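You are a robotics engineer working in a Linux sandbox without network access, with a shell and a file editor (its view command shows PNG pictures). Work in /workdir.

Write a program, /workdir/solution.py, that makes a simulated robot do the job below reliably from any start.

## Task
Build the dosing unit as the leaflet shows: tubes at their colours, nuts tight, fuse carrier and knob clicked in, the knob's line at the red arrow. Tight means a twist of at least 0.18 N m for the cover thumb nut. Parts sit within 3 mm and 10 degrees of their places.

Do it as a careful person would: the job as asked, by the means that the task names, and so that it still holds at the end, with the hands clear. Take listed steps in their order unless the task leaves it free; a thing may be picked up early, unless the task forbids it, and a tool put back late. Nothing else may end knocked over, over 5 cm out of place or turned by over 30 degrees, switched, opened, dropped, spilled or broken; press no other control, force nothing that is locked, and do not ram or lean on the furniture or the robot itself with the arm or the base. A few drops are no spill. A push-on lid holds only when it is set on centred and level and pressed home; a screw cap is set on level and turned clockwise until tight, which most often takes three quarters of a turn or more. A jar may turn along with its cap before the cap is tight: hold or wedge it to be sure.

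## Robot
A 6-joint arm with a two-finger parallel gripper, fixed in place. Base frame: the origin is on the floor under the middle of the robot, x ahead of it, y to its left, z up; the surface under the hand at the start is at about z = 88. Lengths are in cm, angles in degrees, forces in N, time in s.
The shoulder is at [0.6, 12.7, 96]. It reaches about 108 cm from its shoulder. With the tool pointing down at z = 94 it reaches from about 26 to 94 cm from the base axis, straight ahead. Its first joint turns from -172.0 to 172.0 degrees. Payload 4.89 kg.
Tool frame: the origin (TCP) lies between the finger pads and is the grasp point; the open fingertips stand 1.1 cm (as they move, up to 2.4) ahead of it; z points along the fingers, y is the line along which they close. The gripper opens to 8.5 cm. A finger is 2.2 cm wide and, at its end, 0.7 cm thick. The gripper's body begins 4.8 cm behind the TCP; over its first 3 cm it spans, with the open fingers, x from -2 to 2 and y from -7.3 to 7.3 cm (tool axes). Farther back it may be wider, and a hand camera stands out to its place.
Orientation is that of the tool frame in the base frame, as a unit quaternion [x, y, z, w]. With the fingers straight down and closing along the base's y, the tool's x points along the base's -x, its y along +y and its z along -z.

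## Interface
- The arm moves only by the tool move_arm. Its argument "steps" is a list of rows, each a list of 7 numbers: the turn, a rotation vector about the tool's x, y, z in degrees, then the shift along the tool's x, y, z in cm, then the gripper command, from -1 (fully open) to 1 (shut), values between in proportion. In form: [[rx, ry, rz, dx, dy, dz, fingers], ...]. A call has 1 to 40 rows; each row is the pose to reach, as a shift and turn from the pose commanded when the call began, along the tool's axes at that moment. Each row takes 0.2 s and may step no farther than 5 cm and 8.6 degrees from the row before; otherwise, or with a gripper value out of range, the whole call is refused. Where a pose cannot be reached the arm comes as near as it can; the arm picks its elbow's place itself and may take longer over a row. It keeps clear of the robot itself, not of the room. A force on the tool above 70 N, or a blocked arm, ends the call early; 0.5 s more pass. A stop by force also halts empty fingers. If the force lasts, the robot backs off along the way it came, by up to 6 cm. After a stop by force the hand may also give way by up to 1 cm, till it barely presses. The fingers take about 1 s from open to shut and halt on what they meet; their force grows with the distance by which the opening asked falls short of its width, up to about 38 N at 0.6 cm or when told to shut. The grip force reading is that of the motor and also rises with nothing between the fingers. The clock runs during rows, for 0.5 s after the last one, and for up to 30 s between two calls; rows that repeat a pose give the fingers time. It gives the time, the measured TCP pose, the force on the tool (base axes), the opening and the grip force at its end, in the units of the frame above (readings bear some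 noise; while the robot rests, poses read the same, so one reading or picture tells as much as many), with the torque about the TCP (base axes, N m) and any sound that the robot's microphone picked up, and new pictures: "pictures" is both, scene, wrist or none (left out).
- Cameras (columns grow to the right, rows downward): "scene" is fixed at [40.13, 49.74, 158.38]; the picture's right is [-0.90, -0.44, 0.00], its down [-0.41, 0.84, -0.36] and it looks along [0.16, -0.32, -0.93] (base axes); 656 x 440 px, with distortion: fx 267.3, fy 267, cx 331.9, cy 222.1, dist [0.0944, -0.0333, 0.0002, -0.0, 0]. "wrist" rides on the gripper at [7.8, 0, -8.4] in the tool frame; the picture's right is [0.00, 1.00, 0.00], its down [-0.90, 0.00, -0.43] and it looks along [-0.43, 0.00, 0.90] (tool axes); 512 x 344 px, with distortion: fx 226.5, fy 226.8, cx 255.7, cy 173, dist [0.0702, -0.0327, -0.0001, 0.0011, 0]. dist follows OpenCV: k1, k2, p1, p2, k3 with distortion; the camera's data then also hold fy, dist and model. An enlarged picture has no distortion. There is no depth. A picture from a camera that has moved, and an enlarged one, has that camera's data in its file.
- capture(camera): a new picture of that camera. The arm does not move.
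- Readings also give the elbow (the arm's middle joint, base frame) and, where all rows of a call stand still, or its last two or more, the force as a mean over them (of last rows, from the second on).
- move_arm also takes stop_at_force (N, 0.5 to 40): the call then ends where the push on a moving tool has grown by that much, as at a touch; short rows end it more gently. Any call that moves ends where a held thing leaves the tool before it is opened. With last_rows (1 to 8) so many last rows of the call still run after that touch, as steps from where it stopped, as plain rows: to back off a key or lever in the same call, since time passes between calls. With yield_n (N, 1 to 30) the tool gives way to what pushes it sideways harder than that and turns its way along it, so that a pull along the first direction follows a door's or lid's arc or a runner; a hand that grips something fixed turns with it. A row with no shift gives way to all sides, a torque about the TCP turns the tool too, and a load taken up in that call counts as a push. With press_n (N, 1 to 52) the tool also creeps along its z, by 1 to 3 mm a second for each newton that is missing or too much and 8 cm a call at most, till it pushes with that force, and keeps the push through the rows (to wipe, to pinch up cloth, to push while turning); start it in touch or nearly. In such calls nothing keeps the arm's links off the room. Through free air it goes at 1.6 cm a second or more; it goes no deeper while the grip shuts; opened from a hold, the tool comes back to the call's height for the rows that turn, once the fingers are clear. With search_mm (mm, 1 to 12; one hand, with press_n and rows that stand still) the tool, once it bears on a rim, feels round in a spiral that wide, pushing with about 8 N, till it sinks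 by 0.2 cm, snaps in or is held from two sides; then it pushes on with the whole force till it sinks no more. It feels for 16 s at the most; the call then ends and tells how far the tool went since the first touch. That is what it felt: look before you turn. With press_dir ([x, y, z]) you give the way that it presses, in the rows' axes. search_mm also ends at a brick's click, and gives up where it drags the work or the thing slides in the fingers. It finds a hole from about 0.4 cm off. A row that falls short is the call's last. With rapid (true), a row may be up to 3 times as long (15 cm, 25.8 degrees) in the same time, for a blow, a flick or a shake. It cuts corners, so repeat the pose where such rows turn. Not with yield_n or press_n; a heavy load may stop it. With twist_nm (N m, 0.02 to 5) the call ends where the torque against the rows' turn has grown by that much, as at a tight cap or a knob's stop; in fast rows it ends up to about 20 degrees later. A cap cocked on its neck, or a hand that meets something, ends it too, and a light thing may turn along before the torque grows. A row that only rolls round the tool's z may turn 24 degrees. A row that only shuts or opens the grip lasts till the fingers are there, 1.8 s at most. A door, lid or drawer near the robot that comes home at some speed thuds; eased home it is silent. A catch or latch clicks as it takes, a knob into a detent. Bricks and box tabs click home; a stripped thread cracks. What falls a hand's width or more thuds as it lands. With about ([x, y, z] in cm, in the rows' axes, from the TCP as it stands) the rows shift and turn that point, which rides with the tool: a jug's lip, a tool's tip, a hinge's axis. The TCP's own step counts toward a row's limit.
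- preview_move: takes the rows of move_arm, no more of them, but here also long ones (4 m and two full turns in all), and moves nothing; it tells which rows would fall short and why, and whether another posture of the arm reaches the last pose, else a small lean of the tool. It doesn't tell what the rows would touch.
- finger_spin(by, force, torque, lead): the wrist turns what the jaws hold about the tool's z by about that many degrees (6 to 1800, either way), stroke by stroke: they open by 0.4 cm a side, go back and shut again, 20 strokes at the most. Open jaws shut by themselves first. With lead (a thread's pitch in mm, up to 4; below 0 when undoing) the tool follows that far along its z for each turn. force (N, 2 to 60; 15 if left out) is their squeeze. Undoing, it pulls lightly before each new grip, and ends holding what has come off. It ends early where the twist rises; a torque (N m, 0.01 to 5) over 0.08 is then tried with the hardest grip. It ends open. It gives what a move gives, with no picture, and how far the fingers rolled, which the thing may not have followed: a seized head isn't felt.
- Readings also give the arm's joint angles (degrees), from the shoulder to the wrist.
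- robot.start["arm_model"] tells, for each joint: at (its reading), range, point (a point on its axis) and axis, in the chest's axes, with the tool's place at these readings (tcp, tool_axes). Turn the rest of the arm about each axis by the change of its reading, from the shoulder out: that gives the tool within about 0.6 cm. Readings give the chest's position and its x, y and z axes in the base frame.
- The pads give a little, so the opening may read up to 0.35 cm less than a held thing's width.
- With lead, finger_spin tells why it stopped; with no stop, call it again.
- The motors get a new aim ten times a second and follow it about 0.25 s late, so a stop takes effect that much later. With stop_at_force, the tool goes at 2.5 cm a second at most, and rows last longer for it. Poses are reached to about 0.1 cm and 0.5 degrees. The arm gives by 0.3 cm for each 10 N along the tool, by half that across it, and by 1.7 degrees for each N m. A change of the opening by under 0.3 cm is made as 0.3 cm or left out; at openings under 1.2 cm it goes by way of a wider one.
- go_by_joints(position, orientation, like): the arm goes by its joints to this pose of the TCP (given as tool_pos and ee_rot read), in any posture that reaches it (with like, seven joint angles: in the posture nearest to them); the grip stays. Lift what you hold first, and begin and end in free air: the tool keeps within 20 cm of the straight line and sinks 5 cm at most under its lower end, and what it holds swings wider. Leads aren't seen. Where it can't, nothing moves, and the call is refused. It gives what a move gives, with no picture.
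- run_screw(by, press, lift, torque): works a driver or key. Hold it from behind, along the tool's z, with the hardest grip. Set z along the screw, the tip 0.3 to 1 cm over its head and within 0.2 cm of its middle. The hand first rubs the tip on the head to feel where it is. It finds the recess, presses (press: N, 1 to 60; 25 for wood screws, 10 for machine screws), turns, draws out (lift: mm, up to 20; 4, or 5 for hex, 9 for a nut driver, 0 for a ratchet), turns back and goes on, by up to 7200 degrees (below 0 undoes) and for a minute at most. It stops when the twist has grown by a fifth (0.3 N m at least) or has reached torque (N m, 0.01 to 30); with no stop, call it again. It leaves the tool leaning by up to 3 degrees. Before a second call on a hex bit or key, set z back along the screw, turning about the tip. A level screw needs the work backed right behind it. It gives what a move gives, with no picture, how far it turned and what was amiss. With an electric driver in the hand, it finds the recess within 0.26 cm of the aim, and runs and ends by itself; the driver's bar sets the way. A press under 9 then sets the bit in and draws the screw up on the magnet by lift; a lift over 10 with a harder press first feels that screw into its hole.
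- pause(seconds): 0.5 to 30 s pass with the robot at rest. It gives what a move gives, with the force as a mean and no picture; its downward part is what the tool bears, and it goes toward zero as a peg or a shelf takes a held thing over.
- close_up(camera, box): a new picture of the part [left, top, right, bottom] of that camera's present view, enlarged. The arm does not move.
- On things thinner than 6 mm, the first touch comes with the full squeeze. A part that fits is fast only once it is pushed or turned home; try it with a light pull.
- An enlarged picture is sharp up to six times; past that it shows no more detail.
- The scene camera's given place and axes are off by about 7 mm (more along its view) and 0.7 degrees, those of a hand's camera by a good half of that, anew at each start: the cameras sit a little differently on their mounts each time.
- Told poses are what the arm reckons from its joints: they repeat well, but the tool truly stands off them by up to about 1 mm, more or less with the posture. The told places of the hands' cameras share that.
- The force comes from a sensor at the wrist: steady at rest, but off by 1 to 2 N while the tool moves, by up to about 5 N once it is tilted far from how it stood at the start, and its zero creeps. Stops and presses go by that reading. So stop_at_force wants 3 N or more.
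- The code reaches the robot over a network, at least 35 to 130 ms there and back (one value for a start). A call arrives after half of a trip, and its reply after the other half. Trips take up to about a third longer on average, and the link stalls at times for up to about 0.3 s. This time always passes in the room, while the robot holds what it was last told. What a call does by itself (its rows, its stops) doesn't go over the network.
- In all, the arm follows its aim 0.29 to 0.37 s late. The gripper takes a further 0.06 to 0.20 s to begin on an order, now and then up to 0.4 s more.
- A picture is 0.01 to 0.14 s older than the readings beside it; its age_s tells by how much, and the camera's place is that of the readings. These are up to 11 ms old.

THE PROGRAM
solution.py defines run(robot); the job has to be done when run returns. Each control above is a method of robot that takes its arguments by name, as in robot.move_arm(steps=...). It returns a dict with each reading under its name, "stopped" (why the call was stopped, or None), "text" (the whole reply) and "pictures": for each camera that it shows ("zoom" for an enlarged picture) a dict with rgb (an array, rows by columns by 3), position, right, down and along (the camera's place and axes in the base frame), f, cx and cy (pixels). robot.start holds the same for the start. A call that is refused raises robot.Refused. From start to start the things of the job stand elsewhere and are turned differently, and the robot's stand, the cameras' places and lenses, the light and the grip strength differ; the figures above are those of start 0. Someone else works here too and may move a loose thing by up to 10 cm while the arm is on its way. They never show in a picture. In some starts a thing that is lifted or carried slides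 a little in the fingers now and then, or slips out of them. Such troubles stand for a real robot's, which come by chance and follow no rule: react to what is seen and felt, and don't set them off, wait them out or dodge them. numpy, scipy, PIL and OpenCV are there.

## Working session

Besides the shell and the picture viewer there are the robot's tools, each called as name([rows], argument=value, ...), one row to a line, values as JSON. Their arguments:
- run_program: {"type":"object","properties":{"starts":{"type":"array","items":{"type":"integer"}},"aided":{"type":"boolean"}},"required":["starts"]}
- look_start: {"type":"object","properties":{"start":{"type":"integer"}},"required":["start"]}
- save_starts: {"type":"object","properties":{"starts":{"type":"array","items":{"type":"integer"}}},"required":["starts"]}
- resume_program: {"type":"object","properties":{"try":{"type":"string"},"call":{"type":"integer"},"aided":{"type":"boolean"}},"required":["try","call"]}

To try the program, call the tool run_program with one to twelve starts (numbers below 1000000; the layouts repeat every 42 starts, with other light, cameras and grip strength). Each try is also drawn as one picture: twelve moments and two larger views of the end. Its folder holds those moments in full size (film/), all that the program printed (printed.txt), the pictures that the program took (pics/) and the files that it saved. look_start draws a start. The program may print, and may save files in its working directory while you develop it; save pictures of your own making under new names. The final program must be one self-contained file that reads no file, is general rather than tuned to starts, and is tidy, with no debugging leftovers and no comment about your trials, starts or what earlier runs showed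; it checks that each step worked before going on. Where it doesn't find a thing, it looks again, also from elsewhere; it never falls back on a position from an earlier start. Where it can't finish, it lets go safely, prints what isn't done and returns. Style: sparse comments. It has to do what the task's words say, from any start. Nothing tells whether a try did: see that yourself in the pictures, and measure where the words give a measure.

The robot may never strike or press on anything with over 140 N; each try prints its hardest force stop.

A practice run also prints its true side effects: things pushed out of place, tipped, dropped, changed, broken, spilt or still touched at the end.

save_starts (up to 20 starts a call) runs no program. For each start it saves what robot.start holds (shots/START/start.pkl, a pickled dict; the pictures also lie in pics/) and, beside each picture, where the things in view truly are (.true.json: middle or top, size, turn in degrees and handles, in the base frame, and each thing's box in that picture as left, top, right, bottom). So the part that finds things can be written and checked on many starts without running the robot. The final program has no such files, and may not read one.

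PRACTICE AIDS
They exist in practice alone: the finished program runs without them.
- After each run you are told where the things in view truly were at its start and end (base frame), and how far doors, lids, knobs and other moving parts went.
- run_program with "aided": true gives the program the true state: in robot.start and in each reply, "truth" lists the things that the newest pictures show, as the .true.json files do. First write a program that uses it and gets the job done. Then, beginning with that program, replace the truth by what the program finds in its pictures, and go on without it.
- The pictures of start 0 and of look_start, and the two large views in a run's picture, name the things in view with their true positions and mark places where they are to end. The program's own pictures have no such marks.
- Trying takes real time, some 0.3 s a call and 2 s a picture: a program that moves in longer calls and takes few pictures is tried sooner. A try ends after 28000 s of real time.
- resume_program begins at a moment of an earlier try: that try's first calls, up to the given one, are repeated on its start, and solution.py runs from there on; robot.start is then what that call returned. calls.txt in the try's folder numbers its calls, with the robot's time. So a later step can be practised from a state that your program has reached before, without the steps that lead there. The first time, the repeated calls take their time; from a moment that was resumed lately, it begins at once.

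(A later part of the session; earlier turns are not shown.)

```bash
cd /workdir && wc -l src/*.py hooks.py dev.py build.py && cat src/a_geom.py src/b_models.py
```

```text
  251 src/a_geom.py
  133 src/b_models.py
  234 src/c_vision.py
  106 src/d_arm.py
  137 src/e_bench.py
  209 src/f_plan.py
  406 src/g_job.py
  136 hooks.py
   14 dev.py
    3 build.py
 1629 total
"""Builds the dosing unit. Lengths are in cm, poses are 4x4 matrices."""
import collections
import contextlib
import functools
import itertools

import cv2
import numpy as np
from scipy import ndimage, sparse
from scipy.optimize import linprog
from scipy.spatial.transform import Rotation

# ---------------------------------------------------------------- geometry


def shift(x=0.0, y=0.0, z=0.0):
    T = np.eye(4)
    T[:3, 3] = x, y, z
    return T


def turn(axis, degrees):
    T = np.eye(4)
    i, j = {'x': (1, 2), 'y': (2, 0), 'z': (0, 1)}[axis]
    T[i, i] = T[j, j] = np.cos(np.radians(degrees))
    T[j, i] = np.sin(np.radians(degrees))
    T[i, j] = -T[j, i]
    return T


def from_vector(v):
    T = shift(*v[:3])
    T[:3, :3] = Rotation.from_rotvec(v[3:], degrees=True).as_matrix()
    return T


def to_vector(T):
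    return np.r_[T[:3, 3], Rotation.from_matrix(T[:3, :3]).as_rotvec(degrees=True)]


def inv(T):
    return np.linalg.inv(T)


def apply(T, points):
    return np.asarray(points, float) @ T[:3, :3].T + T[:3, 3]


def apply_each(poses, points):
    return points @ np.swapaxes(poses[..., :3, :3], -1, -2) + poses[..., None, :3, 3]


def norm(v):
    return np.linalg.norm(v, axis=-1)


def unit(v):
    return v / (norm(v)[..., None] + 1e-12)


def wrap(degrees, period=360):
    return (degrees + period / 2) % period - period / 2


def heading(v):
    return np.degrees(np.arctan2(v[1], v[0]))


def tilt(T):
    return np.degrees(np.arccos(np.clip(T[..., 2, 2], -1, 1)))


def apart(a, b):
    """The distance and the angle between two poses."""
    return norm(to_vector(inv(a) @ b).reshape(2, 3))


def within(a, b, distance, angle):
    return np.all(apart(a, b) < (distance, angle))


def grid(*axes):
    return np.stack(np.meshgrid(*axes, indexing='ij'), -1).reshape(-1, len(axes))


def span(reach, step):
    return np.arange(-round(reach / step), round(reach / step) + 1) * step


# ---------------------------------------------------------------- solids and their edges


def segment(a, b, step):
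    """Edge samples are rows of a point and its tangent."""
    a, b = np.array(a, float), np.array(b, float)
    n = max(1, round(norm(b - a) / step))
    t = (np.arange(n)[:, None] + 0.5) / n
    return np.c_[a + t * (b - a), np.tile(unit(b - a), (n, 1))]


def arc(x, y, z, r, step, half_angle=np.pi):
    n = max(10, round(2 * half_angle * r / step))
    a = ((np.arange(n) + 0.5) / n * 2 - 1) * half_angle
    return np.c_[x + r * np.cos(a), y + r * np.sin(a), z + 0 * a, -np.sin(a), np.cos(a), 0 * a]


def loop(corners, z, step):
    corners = np.c_[corners, np.full(len(corners), z)]
    return np.vstack([segment(a, b, step) for a, b in zip(corners, np.roll(corners, -1, 0))])


def bend(y, z, r, front, step):
    legs = [segment((front, y + s * r, z), (0, y + s * r, z), step) for s in (-1, 1)]
    return np.vstack(legs + [arc(0, y, z, r, step, np.pi / 2)])


def flanks(path, r, eye):
    """The two outlines of a round bar along a path."""
    side = r * unit(np.cross(path[:, 3:], eye - path[:, :3]))
    return np.vstack([np.c_[path[:, :3] + s * side, s * path[:, 3:]] for s in (-1, 1)])


class Box:
    def __init__(self, x, y, z, fillet=0.0, drawn=True):
        self.lo, self.hi = np.sort(np.array([x, y, z], float)).T
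        self.fillet, self.drawn = fillet, drawn

    def holds(self, points):
        return np.ones(points.shape[:-1], bool)

    def contains(self, points):
        return ((points > self.lo) & (points < self.hi)).all(-1) & self.holds(points)

    def cloud(self, step):
        points = grid(*(np.linspace(a + 0.03, b - 0.03, int((b - a) / step) + 2) for a, b in zip(self.lo, self.hi)))
        return points[self.holds(points)]

    def edges(self, eye, step):
        ends, out = np.array([self.lo + self.fillet, self.hi - self.fillet]), []
        for k, i, j in itertools.product(range(3), (0, 1), (0, 1)):
            a, b = (ends[np.roll([e, i, j], k), range(3)] for e in (0, 1))
            outward = np.roll([0, 2 * i - 1, 2 * j - 1], k)
            normal = unit(outward)
            if np.sum(outward * (eye - a) > 0) == 1:
                normal = unit(np.cross(b - a, eye - a))
                normal *= np.sign(normal @ outward)
            out.append(segment(a + self.fillet * normal, b + self.fillet * normal, step))
        return np.vstack(out)


class Cylinder(Box):
    def __init__(self, r, z, at=(0, 0), bore=0.0, drawn=True):
        super().__init__((at[0] - r, at[0] + r), (at[1] - r, at[1] + r), z, drawn=drawn)
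        self.at, self.r, self.bore = np.array(at, float), r, bore

    def holds(self, points):
        d = norm(points[..., :2] - self.at)
        return (d < self.r - 0.02) & (d > self.bore + 0.02)

    def edges(self, eye, step):
        low, high = self.lo[2], self.hi[2]
        out = [arc(*self.at, z, self.r, step) for z in (low, high)]
        out.append(flanks(segment((*self.at, low), (*self.at, high), step), self.r, eye))
        if self.bore:
            out += [arc(*self.at, z, self.bore, step / 2) for z in (low, high)]
        return np.vstack(out)


class Wall(Box):
    """A U-shaped wall, open towards -x."""

    def __init__(self, y, radii, front, z):
        super().__init__((front, radii[1]), (y - radii[1], y + radii[1]), z)
        self.y, self.radii = y, radii

    def holds(self, points):
        d = np.hypot(np.maximum(points[..., 0], 0), points[..., 1] - self.y)
        return (d > self.radii[0] + 0.01) & (d < self.radii[1] - 0.01)

    def edges(self, eye, step):
        return np.vstack([bend(self.y, z, r, self.lo[0], step) for r in self.radii for z in (self.lo[2], self.hi[2])])


class Mark:
    """A flat outline."""
    drawn = True

    def __init__(self, corners, z):
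        self.corners, self.z = np.array(corners, float), z

    def edges(self, eye, step):
        return loop(self.corners, self.z, step / 2)


def rectangle(x, y, dx, dy):
    return [(x - dx, y - dy), (x + dx, y - dy), (x + dx, y + dy), (x - dx, y + dy)]


class Knurl(Cylinder):
    def __init__(self, r, root, teeth, z, bore=0.0, phase=0.0):
        super().__init__(r, z, bore=bore)
        a = np.radians(phase + (np.arange(teeth)[:, None] + [-0.37, -0.143, 0.143, 0.37]).ravel() * 360 / teeth)
        self.corners = np.tile([root, r, r, root], teeth)[:, None] * np.c_[np.cos(a), np.sin(a)]

    def edges(self, eye, step):
        low, high = self.lo[2], self.hi[2]
        near = high if eye[2] > (low + high) / 2 else low
        out = [loop(self.corners, near, step), flanks(segment((0, 0, low), (0, 0, high), step), self.r, eye)]
        return np.vstack(out + [arc(0, 0, near, self.bore, step / 3)] * bool(self.bore))


class Hose(Wall):
    def __init__(self, radius, r, front, z):
        super().__init__(0, (radius - r, radius + r), front, (z - r, z + r))
        self.radius, self.r, self.z = radius, r, z

    def holds(self, points):
        d = np.hypot(np.maximum(points[..., 0], 0), points[..., 1]) - self.radius
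        return np.hypot(d, points[..., 2] - self.z) < self.r - 0.03

    def edges(self, eye, step):
        return flanks(bend(0, self.z, self.radius, self.lo[0], step), self.r, eye)


class Ring(Mark):
    def __init__(self, r, z, at=(0, 0)):
        self.r, self.z, self.at = r, z, at

    def edges(self, eye, step):
        return arc(*self.at, self.z, self.r, step / 2)


def bodies(solids):
    return [solid for solid in solids if isinstance(solid, Box)]


def cloud(solids, step):
    return np.vstack([solid.cloud(step) for solid in bodies(solids)])


def hidden(solids, points, eye):
    """Which points these solids hide from the eye."""
    solids, ray, out = bodies(solids), eye - points + 1e-9, np.zeros(len(points), bool)
    a, b = (np.array([[s.lo + 0.01 for s in solids], [s.hi - 0.01 for s in solids]])[:, :, None] - points) / ray
    near, far = np.maximum(np.minimum(a, b).max(2), 0), np.minimum(np.maximum(a, b).min(2), 1)
    crossed = (far - near) * norm(ray) > [[1.8 * s.fillet] for s in solids]
    for k in np.flatnonzero(crossed.any(1)):
        hit = crossed[k]
        t = np.linspace(near[k, hit], far[k, hit], 16)[..., None]
        out[hit] |= solids[k].holds(points[hit] + t * ray[hit]).any(0)
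    return out
# ---------------------------------------------------------------- the unit, its parts and the hand
# The unit's frame lies on its top at the middle shaft, with x towards the studs.

PUMPS = (11.8, 0.0, -11.8)
STUD, PIN, LABEL = 4.56, 1.8, -7.6
FUSE_AT, KNOB_AT = (-9.4, 5.9), (-9.4, -5.9)
MAT, TABLE = -4.8, -6.0


def pump(y):
    return [Mark(rectangle(LABEL, y, 0.8, 3.3), 0.024), Cylinder(0.89, (0, 0.06), (0, y)),
            Wall(y, (3.7, 4.2), -4.42, (0, 2.6)), Wall(y, (2.78, 3.7), -4.42, (0, 0.8)),
            Box((-6.24, -4.42), (y - 4.19, y + 4.19), (0, 0.8)), Box((-6.24, -5.98), (y - 4.19, y + 4.19), (0.8, 1.16)),
            Box((-0.4, 0.4), (y - 0.25, y + 0.25), (0.06, 1.96)), Cylinder(0.2, (2.1, 3.1), (0, y)),
            Cylinder(0.63, (0, 2.6), (STUD, y)), Cylinder(0.3, (2.6, 3.92), (STUD, y))]


CASE = Box((-11.38, 5.78), (-17.6, 17.6), (MAT, 0), drawn=False)
UNIT = [solid for y in PUMPS for solid in pump(y)] + [
    Cylinder(1.05, (0, 1.15), FUSE_AT, bore=0.687), Cylinder(0.3, (0.2, 1.37), KNOB_AT),
    Mark([(-7.93, -5.9), (-7.33, -6.19), (-7.33, -5.61)], 0.024), CASE]

ROTOR = [Cylinder(0.83, (0, 2.0)), Mark(rectangle(0, 0, 0.434, 0.284), 2.0)] + [
    solid for s in (-1, 1) for solid in (Box((0.5 * s, 2.4 * s), (-0.6, 0.6), (0, 0.35), 0.06),
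                                         Cylinder(0.25, (0.35, 1.78), (PIN * s, 0)))]
ROLLER = [Cylinder(0.9, (0.03, 1.67), bore=0.284)]
TUBE = [Hose(3.19, 0.44, -4.45, 0.44), Box((-5.84, -4.45), (-3.99, 3.99), (0, 1.65), 0.07)] + [
    Box((-7, -5.84), (2.8 * s, 3.6 * s), (0.05, 0.85), drawn=False) for s in (-1, 1)]
COVER = [Box((-3.995, 5.405), (-4.2, 4.2), (0, 0.3)), Ring(0.257, 0.3), Ring(0.364, 0.3, (STUD, 0)),
         Box((-2.89, -1.71), (-1.5, 1.5), (0.2, 1.7), 0.15)]
NUT = [Knurl(1.323, 1.205, 18, (0, 1.4), bore=0.33)]
KNOB = [Knurl(1.25, 1.138, 14, (0, 1.8), phase=-3), Mark(rectangle(0.624, 0, 0.431, 0.097), 1.8)]
FUSE = [Cylinder(0.645, (0, 1.2)), Cylinder(0.845, (1.2, 2.45))]

BOARD = Box((-11.95, 19.05), (-40, 40), (TABLE, MAT))
SCALE = [((20.4, 37), (-29.3, -8.8), -5.5), ((19.6, 22), (-25.3, -23), -2), ((21, 37), (-27, -11), -0.5),
         ((22.5, 37), (-26, -12), 5)]
PRINTER = [((17.3, 36), (-58, -40.5), -5.3), ((9.4, 19), (-53.5, -45), -2.6), ((16.5, 19), (-57, -52), 1.5),
           ((18.4, 35), (-55.5, -42.7), 4.3), ((24, 28), (-52, -46), 6.6)]
LEAFLET = [((x, 45), (-4.5, 39), top) for x, top in ((20.5, -4), (21.5, -2), (22.5, 2), (24.5, 10), (28, 25))]
STORES = [((32, 38), (-38.5, -32.5), 0), ((-4, 33), (-80, -61), 4), ((22.5, 45), (43.5, 55), 4),
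          ((26, 45), (55, 80), 15), ((1, 26), (54.5, 80), 3), ((-15, 1), (55, 80), -3), ((38, 45), (-80, 80), 40)]
EQUIPMENT = [Box(x, y, (TABLE, top)) for x, y, top in SCALE + PRINTER + LEAFLET + STORES]
SHELF = Box((10.2, 99), (-99, 99), (45.5, 99))


class Hold:
    """Where the pads can bear on a part of this width: along the z of any of `frames`, over `length`."""

    def __init__(self, start, top, width, yaws, sideways=0):
        middle = shift(*start[:2], (start[2] + top) / 2)
        self.frames = np.array([middle @ turn('z', yaw) @ turn('x', sideways) for yaw in yaws])
        self.length, self.width = top - start[2], width


class Kind:
    """A sort of part.

    It is fitted with the first of its `holds`; the others serve to get it out of an awkward place. `looks` are the
    turns at which it looks different, and `side` those when it lies on its side.
    """

    def __init__(self, name, count, solids, colour, holds, looks, side=()):
        self.name, self.count, self.solids, self.colour = name, count, solids, colour
        self.holds, self.looks, self.side = holds, looks, side
        self.dense, self.sparse = cloud(solids, 0.14), cloud(solids, 0.5)
        self.height, self.size = self.dense[:, 2].max() + 0.03, norm(self.dense[:, :2]).max() + 0.02
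        self.middle = np.array([0.7, 0, 0.3]) if solids is COVER else holds[0].frames[0, :3, 3]
        self.flat, self.grey, self.zoom = self.size > 4, colour[2][1] < 0.3, min(self.size + 1.8, 7.5)
        self.reversible = name in ('roller', 'nut')
        self.upright, self.inverted = self.resting(np.eye(4)), self.resting(turn('x', 180))
        self.lying = self.resting(turn('y', -90) @ turn('z', 90))

    def resting(self, turned):
        """The pose at this turn that has the part's middle over the origin and its lowest point level with it."""
        pose = turned @ shift(*-self.middle)
        return shift(z=0.03 - apply(pose, self.dense)[:, 2].min()) @ pose


def round_holds(low, height, width, yaws):
    return [Hold((0, 0, low), height, width, yaws), Hold((0, 0, height / 2 - 0.4), height / 2 + 0.4, height, (0, 90, 180, 270), 90)]


# Colours are a hue with its tolerance, then ranges of saturation and of brightness against the unit's case.
TUBE_COLOURS = {'blue': (219, 14, (0.45, 1), (0.2, 2)), 'pink': (339, 12, (0.2, 0.6), (0.3, 2)),
                'yellow': (48, 10, (0.55, 1), (0.3, 2))}
RED = (1, 10, (0.55, 1), (0.1, 2))
AROUND, FINELY = range(0, 360, 15), np.arange(84) * 360 / 84
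TUBE_HOLDS = [Hold((-5.145, 0, 0.75), 1.65, 1.4, (-90, 90)), Hold((-5.145, 0, 0.1), 1.2, 7.98, (0, 180)),
              *(Hold((-2.4, y, 0.3), 0.6, 0.85, (0, 180)) for y in (-3.19, 3.19))]
ROTOR_HOLDS = [Hold((0, 0, 0.7), 2, 1.6, (0, 180)), Hold((0, 0, 0.7), 1.8, 4.1, (-90, 90)), Hold((0, 0, 0), 0.35, 4.8, (-90, 90)),
               Hold((0, 0, 0.6), 1.4, 2, (0, 90, 180, 270), 90), *(Hold((x, 0, 0.8), 1.8, 0.5, (0, 180)) for x in (-2.2, 2.2))]
COVER_HOLDS = [Hold((-2.3, 0, 0.7), 1.7, 1.2, (-90, 90)), Hold((-2.3, 0, 0.7), 1.7, 3, (0, 180)),
               Hold((-2.6, 0, 0), 0.3, 8.4, (0, 180))]
KINDS = {kind.name: kind for kind in (
    *(Kind(name + ' tube', 1, TUBE, colour, TUBE_HOLDS, FINELY) for name, colour in TUBE_COLOURS.items()),
    Kind('rotor', 3, ROTOR, (23, 9, (0.55, 1), (0.1, 2)), ROTOR_HOLDS, range(0, 180, 9)),
    Kind('knob', 1, KNOB, (184, 14, (0.45, 1), (0.1, 2)), round_holds(0.5, 1.8, 2.4, AROUND), FINELY),
    Kind('fuse', 1, FUSE, RED, round_holds(1.5, 2.45, 1.7, AROUND), [0], range(0, 360, 12)),
    Kind('cover', 3, COVER, (190, 55, (0.035, 0.21), (0.3, 2)), COVER_HOLDS, FINELY),
    Kind('nut', 3, NUT, (0, 180, (0, 0.2), (0, 0.45)), round_holds(0.4, 1.4, 2.5, range(0, 360, 20)), range(-8, 9, 4)),
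    Kind('roller', 6, ROLLER, (0, 180, (0, 0.14), (0.35, 2)), round_holds(0.8, 1.67, 1.78, AROUND), [0], range(-84, 90, 12)))}


def fingertip(width):
    """How far the fingertips stand ahead of the TCP at this opening."""
    return np.sqrt(5.749 ** 2 - (width / 2 - 0.56) ** 2) - 3.33


def hand(width):
    h, t = width / 2, fingertip(width)
    sides = [(Box((-1.14, 1.14), (s * (h - 0.03), s * (h + 0.8)), (t - 3.8, t + 0.02)),
              Box((-0.75, 0.75), (s * h, s * (h + 1.7)), (t - 5, t - 0.35)),
              Box((-1.5, 1.5), (s * (h + 0.1), s * (h + 2.3)), (t - 7, t - 3.8)),
              Box((-2, 2), (s * h * 0.6, s * 7.3), (-9, t - 5.6))) for s in (-1, 1)]
    return [*sides[0], *sides[1], Box((-3.8, 3.8), (-3.8, 3.8), (-14, -7.2))]


@functools.lru_cache
def fingers(width):
    """Points of the pads, with their rounded corners, and of the linkage behind them."""
    h, t = width / 2, fingertip(width)
    pad = [Box((-x, x), (h, h + y), (t - 3, t - z)) for x, y, z in ((1.14, 0.68, 0.1), (0.7, 1.3, 0.55))]
    linkage = [(h + 1.4, t - 3), (h + 2.6, t - 4.4), (h + 3.2, t - 4.8), (6.3 + h / 6, -6.5 - h / 2)]
    profile = np.vstack([np.linspace(a, b, n) for a, b, n in zip(linkage, linkage[1:], (4, 2, 9))])
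    half = np.vstack([cloud(pad, 0.6), grid(span(0.9, 0.45), [h, h + 0.3, h + 0.6], [t])]
                     + [np.c_[x * np.where(profile[:, 1] > t - 4, 0.75, 1.45), profile] for x in span(1, 0.5)])
    return np.vstack([half, half * (1, -1, 1)])


LENS = (7.7, 0, -8.5)
BODY = cloud([Cylinder(4.2, (-22, -7.5)), Box((-1.5, 1.5), (-2, 2), (-7, -1.8)),
              Box((4, 9.2), (-1.6, 1.6), (-12, -7)), Box((-6.3, -4), (-2, 2), (-14, -9))], 1.8)
```

```bash
cd /workdir && cat src/f_plan.py
```

```text
# ---------------------------------------------------------------- choosing grips and routes

APPROACH_GAP, RELEASE_GAP, TIGHT_GAP, STANDOFF = 1.0, 0.6, 0.35, 4.0
SPOTS = grid([-21, -3, 12], [-32, -26, -12, 0, 12, 26, 32])
SLIGHT = (0, 10, -10, 20, -20, 30, -30)
STEEP = (*SLIGHT, 45, -45, 60, -60, 90, -90, 110, -110, 120, -120, 135, -135, 150, -150, 180)


class Relief:
    """Height maps of all that stands on the bench, for keeping the hand clear of it."""
    CELL, CORNER, SHAPE = 0.15, np.array([-60, -80]), np.array([700, 1060])
    fixed = None

    def __init__(self, parts, shoulder, failed):
        if Relief.fixed is None:
            Relief.fixed = np.full(self.SHAPE, TABLE, np.float32)
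            for solid in [BOARD, *EQUIPMENT, *bodies(UNIT)]:
                top = grid(*(np.arange(a + 0.03, b, 0.1) for a, b in zip(solid.lo[:2], solid.hi[:2])), [solid.hi[2]])
                self.stamp(Relief.fixed, top[solid.holds(top)])
        self.near, self.shoulder, self.failed = Relief.fixed.copy(), shoulder, failed
        for part in parts:
            self.stamp(self.near, apply(part.pose, part.kind.dense))
        small, medium, large = (cv2.getStructuringElement(cv2.MORPH_ELLIPSE, (n, n)) for n in (3, 5, 15))
        self.core = cv2.erode(self.near, small) - 0.1
        self.close, self.wide = cv2.dilate(self.near, medium), cv2.dilate(self.near, large)

    def cells(self, points):
        index = np.clip(np.int32((points[..., :2] - self.CORNER) / self.CELL), 0, self.SHAPE - 1)
        return index[..., 0], index[..., 1]

    def stamp(self, heights, points):
        np.maximum.at(heights, self.cells(points), points[:, 2])

    def above(self, heights, points):
        return points[..., 2] - heights[self.cells(points)]

    def bears(self, points):
        """Whether a thing with these points is borne on all sides, and not sunk."""
        feet = points[self.above(self.wide, points) < 0.8] - points.mean(0)
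        borne = (feet @ arc(0, 0, 0, 1, 0.5)[:, :3].T > -0.6).any(0).all()
        return borne and np.median(self.above(self.near, points)) > -0.3

    def behind(self, view, pixel, rise):
        """Where the line of sight through a pixel comes down to `rise` above the things under it."""
        ray = np.linspace(view.on_plane(pixel, 3 + rise), view.on_plane(pixel, TABLE + rise), 91)
        return ray[np.argmax(self.above(self.near, ray) < rise + 0.01)]

    def reachable(self, poses, slack=0.0):
        spare, roll, joints = posture(poses, self.shoulder)
        out = joints[..., 0, :2] - self.shoulder[:2]
        shelf = norm(joints - np.clip(joints, SHELF.lo, SHELF.hi)).min(-1)
        sideways = np.abs((poses[..., :3, 2] * unit(joints[..., 1, :] - joints[..., 2, :])).sum(-1))
        return ((spare > 1 - slack) & (np.abs(roll) < ROLL_LIMIT + 5 * slack) & (norm(out) > 27 - slack) & (shelf > 8 - slack)
                & (sideways < 0.8 + slack / 10) & ((poses[..., :2, 2] * unit(out)).sum(-1) > -0.6 - slack / 10))

    def cost(self, poses, width, caution=1.0, grazing=False):
        """How awkward these tool poses are; infinite where the arm can't take them."""
        lean, cost = 180 - tilt(poses), np.full(len(poses), np.inf)
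        ok = (lean < 78) & (np.abs(poses[:, 2, 1]) < 0.75)
        ok[ok] = self.reachable(poses[ok]) & self.reachable(shift(z=STANDOFF) @ poses[ok])
        body = self.above(self.wide, apply_each(poses[ok], BODY)).min(1)
        ok[ok] = body > 0.5
        points = apply_each(poses[ok], fingers(width))
        cells = self.cells(points)
        core, near, close, wide = (points[..., 2] - top[cells] for top in (self.core, self.near, self.close, self.wide))
        room = (core if grazing else near).min(1)
        tight = 8 * np.maximum(0.3 - room, 0) + (close < 0).any(1)
        tight += (100 * (near < 0) + 6 * (close < 0) + 6 * (wide < 0)).mean(1)
        cost[ok] = (np.where(room > 0.1, caution * tight, np.inf) + np.maximum(2 - body[body > 0.5], 0)
                    + lean[ok] / 20 + 10 * np.abs(poses[ok, 2, 1]))
        for pose in self.failed:
            cost += 8 / (1 + (((poses - pose) * [2, 2, 2, 0.25]) ** 2).sum((1, 2)))
        return cost

    def opening(self, pose, least, most):
        """The widest opening in this range that leaves the fingers well clear."""
        clear = [width for width in np.linspace(least, most, 6)
                 if self.above(self.wide, apply(pose, fingers(width))).min() > 0.3]
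        return max(clear, default=least)

    def way_out(self, points):
        """The short level shift that best brings a thing with these points into the open."""
        ways = arc(0, 0, 0, 2.5, 0.6)[:, :3]
        swept = points + np.linspace(0.2, 1, 5)[:, None, None, None] * ways[:, None]
        blocked, crowded = (np.clip(-self.above(top, swept), 0, 1) for top in (self.near, self.wide))
        return ways[np.argmin(5 * blocked.mean((0, 2)) + crowded[-1].mean(1) + ways[:, 0] / 100)]

    def obscured(self, poses, point):
        """Whether something stands between the hand's camera and a point."""
        rays = point + np.linspace(0.1, 1, 30)[:, None] * (apply_each(poses, np.array([LENS])) - point)
        return (self.above(self.wide, rays) < 0).any(1)

    def route(self, start, goal, load, margin=1.5):
        """The lowest clear way up, across and down, turning the way that the wrist allows."""
        swing, ways = wrap(heading(goal[:, 1]) - heading(start[:, 1])), []
        rest = to_vector(inv(start) @ turn('z', -swing) @ goal) * [0, 0, 0, 1, 1, 1]
        lowest = min(start[2, 3], goal[2, 3])
        for height, yaw in itertools.product(np.arange(lowest, max(lowest + 1, 15)), (swing, swing - np.copysign(360, swing))):
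            count = int(max(apart(start, goal)[0] / 4, (abs(yaw) + norm(rest)) / 7.5)) + 1
            path = np.array([turn('z', t * yaw) @ start @ from_vector(t * rest) for t in np.linspace(0, 1, 3 * count + 1)])
            path[:, :3, 3] = np.linspace(*(np.maximum(T[:3, 3], (-np.inf, -np.inf, height)) for T in (start, goal)), len(path))
            for _ in range(3):
                spare, roll, joints = posture(path, self.shoulder)
                out = joints[:, 0, :2] - self.shoulder[:2]
                path[:, :2, 3] += (np.minimum(spare - 0.8, 0) + np.maximum(27 - norm(out), 0))[:, None] * unit(out)
            if np.abs(np.diff(roll)).max() < 90:
                room = self.above(self.wide, apply_each(path, np.vstack([BODY, load]))).min(1)
                ends = self.above(self.wide, apply_each(np.array([start, goal]), np.vstack([BODY, load]))).min()
                if count == 1 and room.min() > ends - 0.3:
                    return [goal]
                ways.append((min(room.min(), margin) - 3 * (not self.reachable(path, 1).all()), path[::3]))
                if ways[-1][0] >= margin:
                    break
        path = max(ways, key=lambda way: way[0])[1]
        return [path[0], *path]


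@functools.lru_cache
def grips(kind, hold, leans, grazing):
    """Sets of tool poses on a part, each with a cost that grows as the pads cover less of it."""
    line, found = grid([0], [0], np.linspace(-0.5, 0.5, 12) * hold.length), []
    stretch = 10 * max(hold.width + APPROACH_GAP - OPEN, 0)
    for lean in leans:
        asides = span(0.8, 0.1) if grazing else span(0.6 if lean else 0, 0.2)
        for aside, deep in itertools.product(asides, np.arange(0.1, 0.9, 0.15)):
            tips = down((0, 0, 0), 0, lean) @ shift(aside, 0, deep)
            x, _, z = apply(inv(tips), line).T
            share = np.mean((np.abs(x) < 0.95) & (z < -0.05))
            if share > 0.45:
                x, y, z = apply_each(inv(hold.frames @ tips), kind.dense[::5]).T
                in_pads = (np.abs(x) < 1.15) & (z < 0.05) & (np.abs(np.abs(y) - hold.width / 2 - 0.75) < 0.6)
                poses = hold.frames[~(in_pads | (z < -3.5)).any(0)] @ tips @ shift(z=-fingertip(hold.width))
                found.append((7 * (1 - share) + 1.5 * abs(aside) + 0.3 * deep + stretch, poses))
    return [grip for grip in found if len(grip[1])]


Plan = collections.namedtuple('Plan', 'cost part grip width opening goal')
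NO_PLAN = Plan(np.inf, None, None, None, None, None)


def better_plan(best, extra, relief, part, hold, leans, grazing, goals, tool):
    """The cheapest way to take a part by this hold to one of the goals, if it beats the best so far."""
    goals, opening = np.array(goals), min(hold.width + (TIGHT_GAP if grazing else APPROACH_GAP), OPEN)
    for weakness, poses in grips(part.kind, hold, leans, grazing) if len(goals) and extra < best.cost else ():
        picks = part.pose @ poses
        costs = extra + weakness + relief.cost(picks, opening, 1, grazing) + 0.3 * (1 - picks[:, :3, 1] @ tool[:3, 1])
        costs += 2 * relief.obscured(shift(z=STANDOFF) @ picks, (part.pose @ hold.frames[0])[:3, 3])
        for k in np.argsort(costs)[:2]:
            if costs[k] < best.cost:
                places = goals @ poses[k]
                rolls = posture(np.array([picks[k], *places]), relief.shoulder)[1]
                totals = costs[k] + np.abs(rolls[1:] - rolls[0]) / 600
                totals += relief.cost(places, min(hold.width + RELEASE_GAP, OPEN), 0.3)
                if totals.min() < best.cost:
                    best = Plan(totals.min(), part, poses[k], hold.width, opening, goals[totals.argmin()])
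    return best


def resting_ways(part):
    """Sets of turns at which a part can be put down, those that are of most use first."""
    kind = part.kind
    ways = [(AROUND, [kind.upright])]
    if kind.flat:
        ways.append((range(-60, 61, 20), [kind.resting(turn('y', slope)) for slope in (40, 50, 60, 70)]))
        awkward = [kind.resting(turn('y', 8) @ turn('x', 180))]
    else:
        rolls = (0, 180) if kind.name == 'rotor' else np.arange(0, 360, 30) + 90 - heading(part.pose[2])
        awkward = [kind.lying @ turn('z', roll) for roll in rolls]
    ways += [((-20, 0, 20), awkward), ((-90, 180, 90), awkward)]
    return [np.array([turn('z', yaw) @ rest for yaw in yaws for rest in rests]) for yaws, rests in ways]


def set_downs(relief, part, rests):
    """Poses at these turns on the free, level spots of the bench that are nearest to a part."""
    spots, free = np.c_[SPOTS, np.minimum(ground(SPOTS), MAT)], []
    for spot in sorted(spots, key=lambda spot: norm(spot - part.at) + 2 * max(spot[0], 0) + abs(spot[1]) / 2):
        poses = shift(*spot) @ rests
        cells = relief.cells(apply_each(poses, part.kind.sparse))
        level = ((relief.wide[cells] < spot[2] + 0.1) & (relief.near[cells] > spot[2] - 0.1)).all(1)
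        if level.any():
            free.append(poses[level])
    return [pose for poses in free[:4] for pose in poses]


def plan_move(options, seats, tool):
    """A plan that takes one of the (relief, part) options to a seat, or else to where it is easier to take."""
    best = NO_PLAN
    for grazing, risk in ((False, 0), (True, 50)):
        for relief, part in options:
            leans = (0,) if part.kind.name == 'nut' else SLIGHT
            if tilt(part.pose) < 50:
                best = better_plan(best, risk, relief, part, part.kind.holds[0], leans, grazing, seats, tool)
        for relief, part in options:
            for rank, rests in enumerate(resting_ways(part)):
                detour = risk + 3 + rank if grazing else (12 if part.astray else 6) + 14 * rank
                goals = set_downs(relief, part, rests) if detour < best.cost else []
                for hold in part.kind.holds:
                    best = better_plan(best, detour, relief, part, hold, STEEP, grazing, goals, tool)
    return best


def plan_drag(relief, part):
    """Where the shut fingertips can press on a part's top, and the shift to drag it by; None if nowhere."""
    points = apply(part.pose, part.kind.dense)
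    top = points[points[:, 2] > points[:, 2].max() - 0.1].mean(0)
    way, aims = relief.way_out(points[::9]), grid(span(0.5, 0.25), span(0.5, 0.25), AROUND, (0, 20, -20))
    poses = np.array([down(top + (x, y, 0), yaw, lean) @ shift(z=-fingertip(0)) for x, y, yaw, lean in aims])
    costs = relief.cost(poses, 0) + np.minimum(relief.cost(shift(*way) @ poses, 0), 20) + 3 * norm(aims[:, :2])
    return (poses[costs.argmin()], way) if np.isfinite(costs.min()) else None
```

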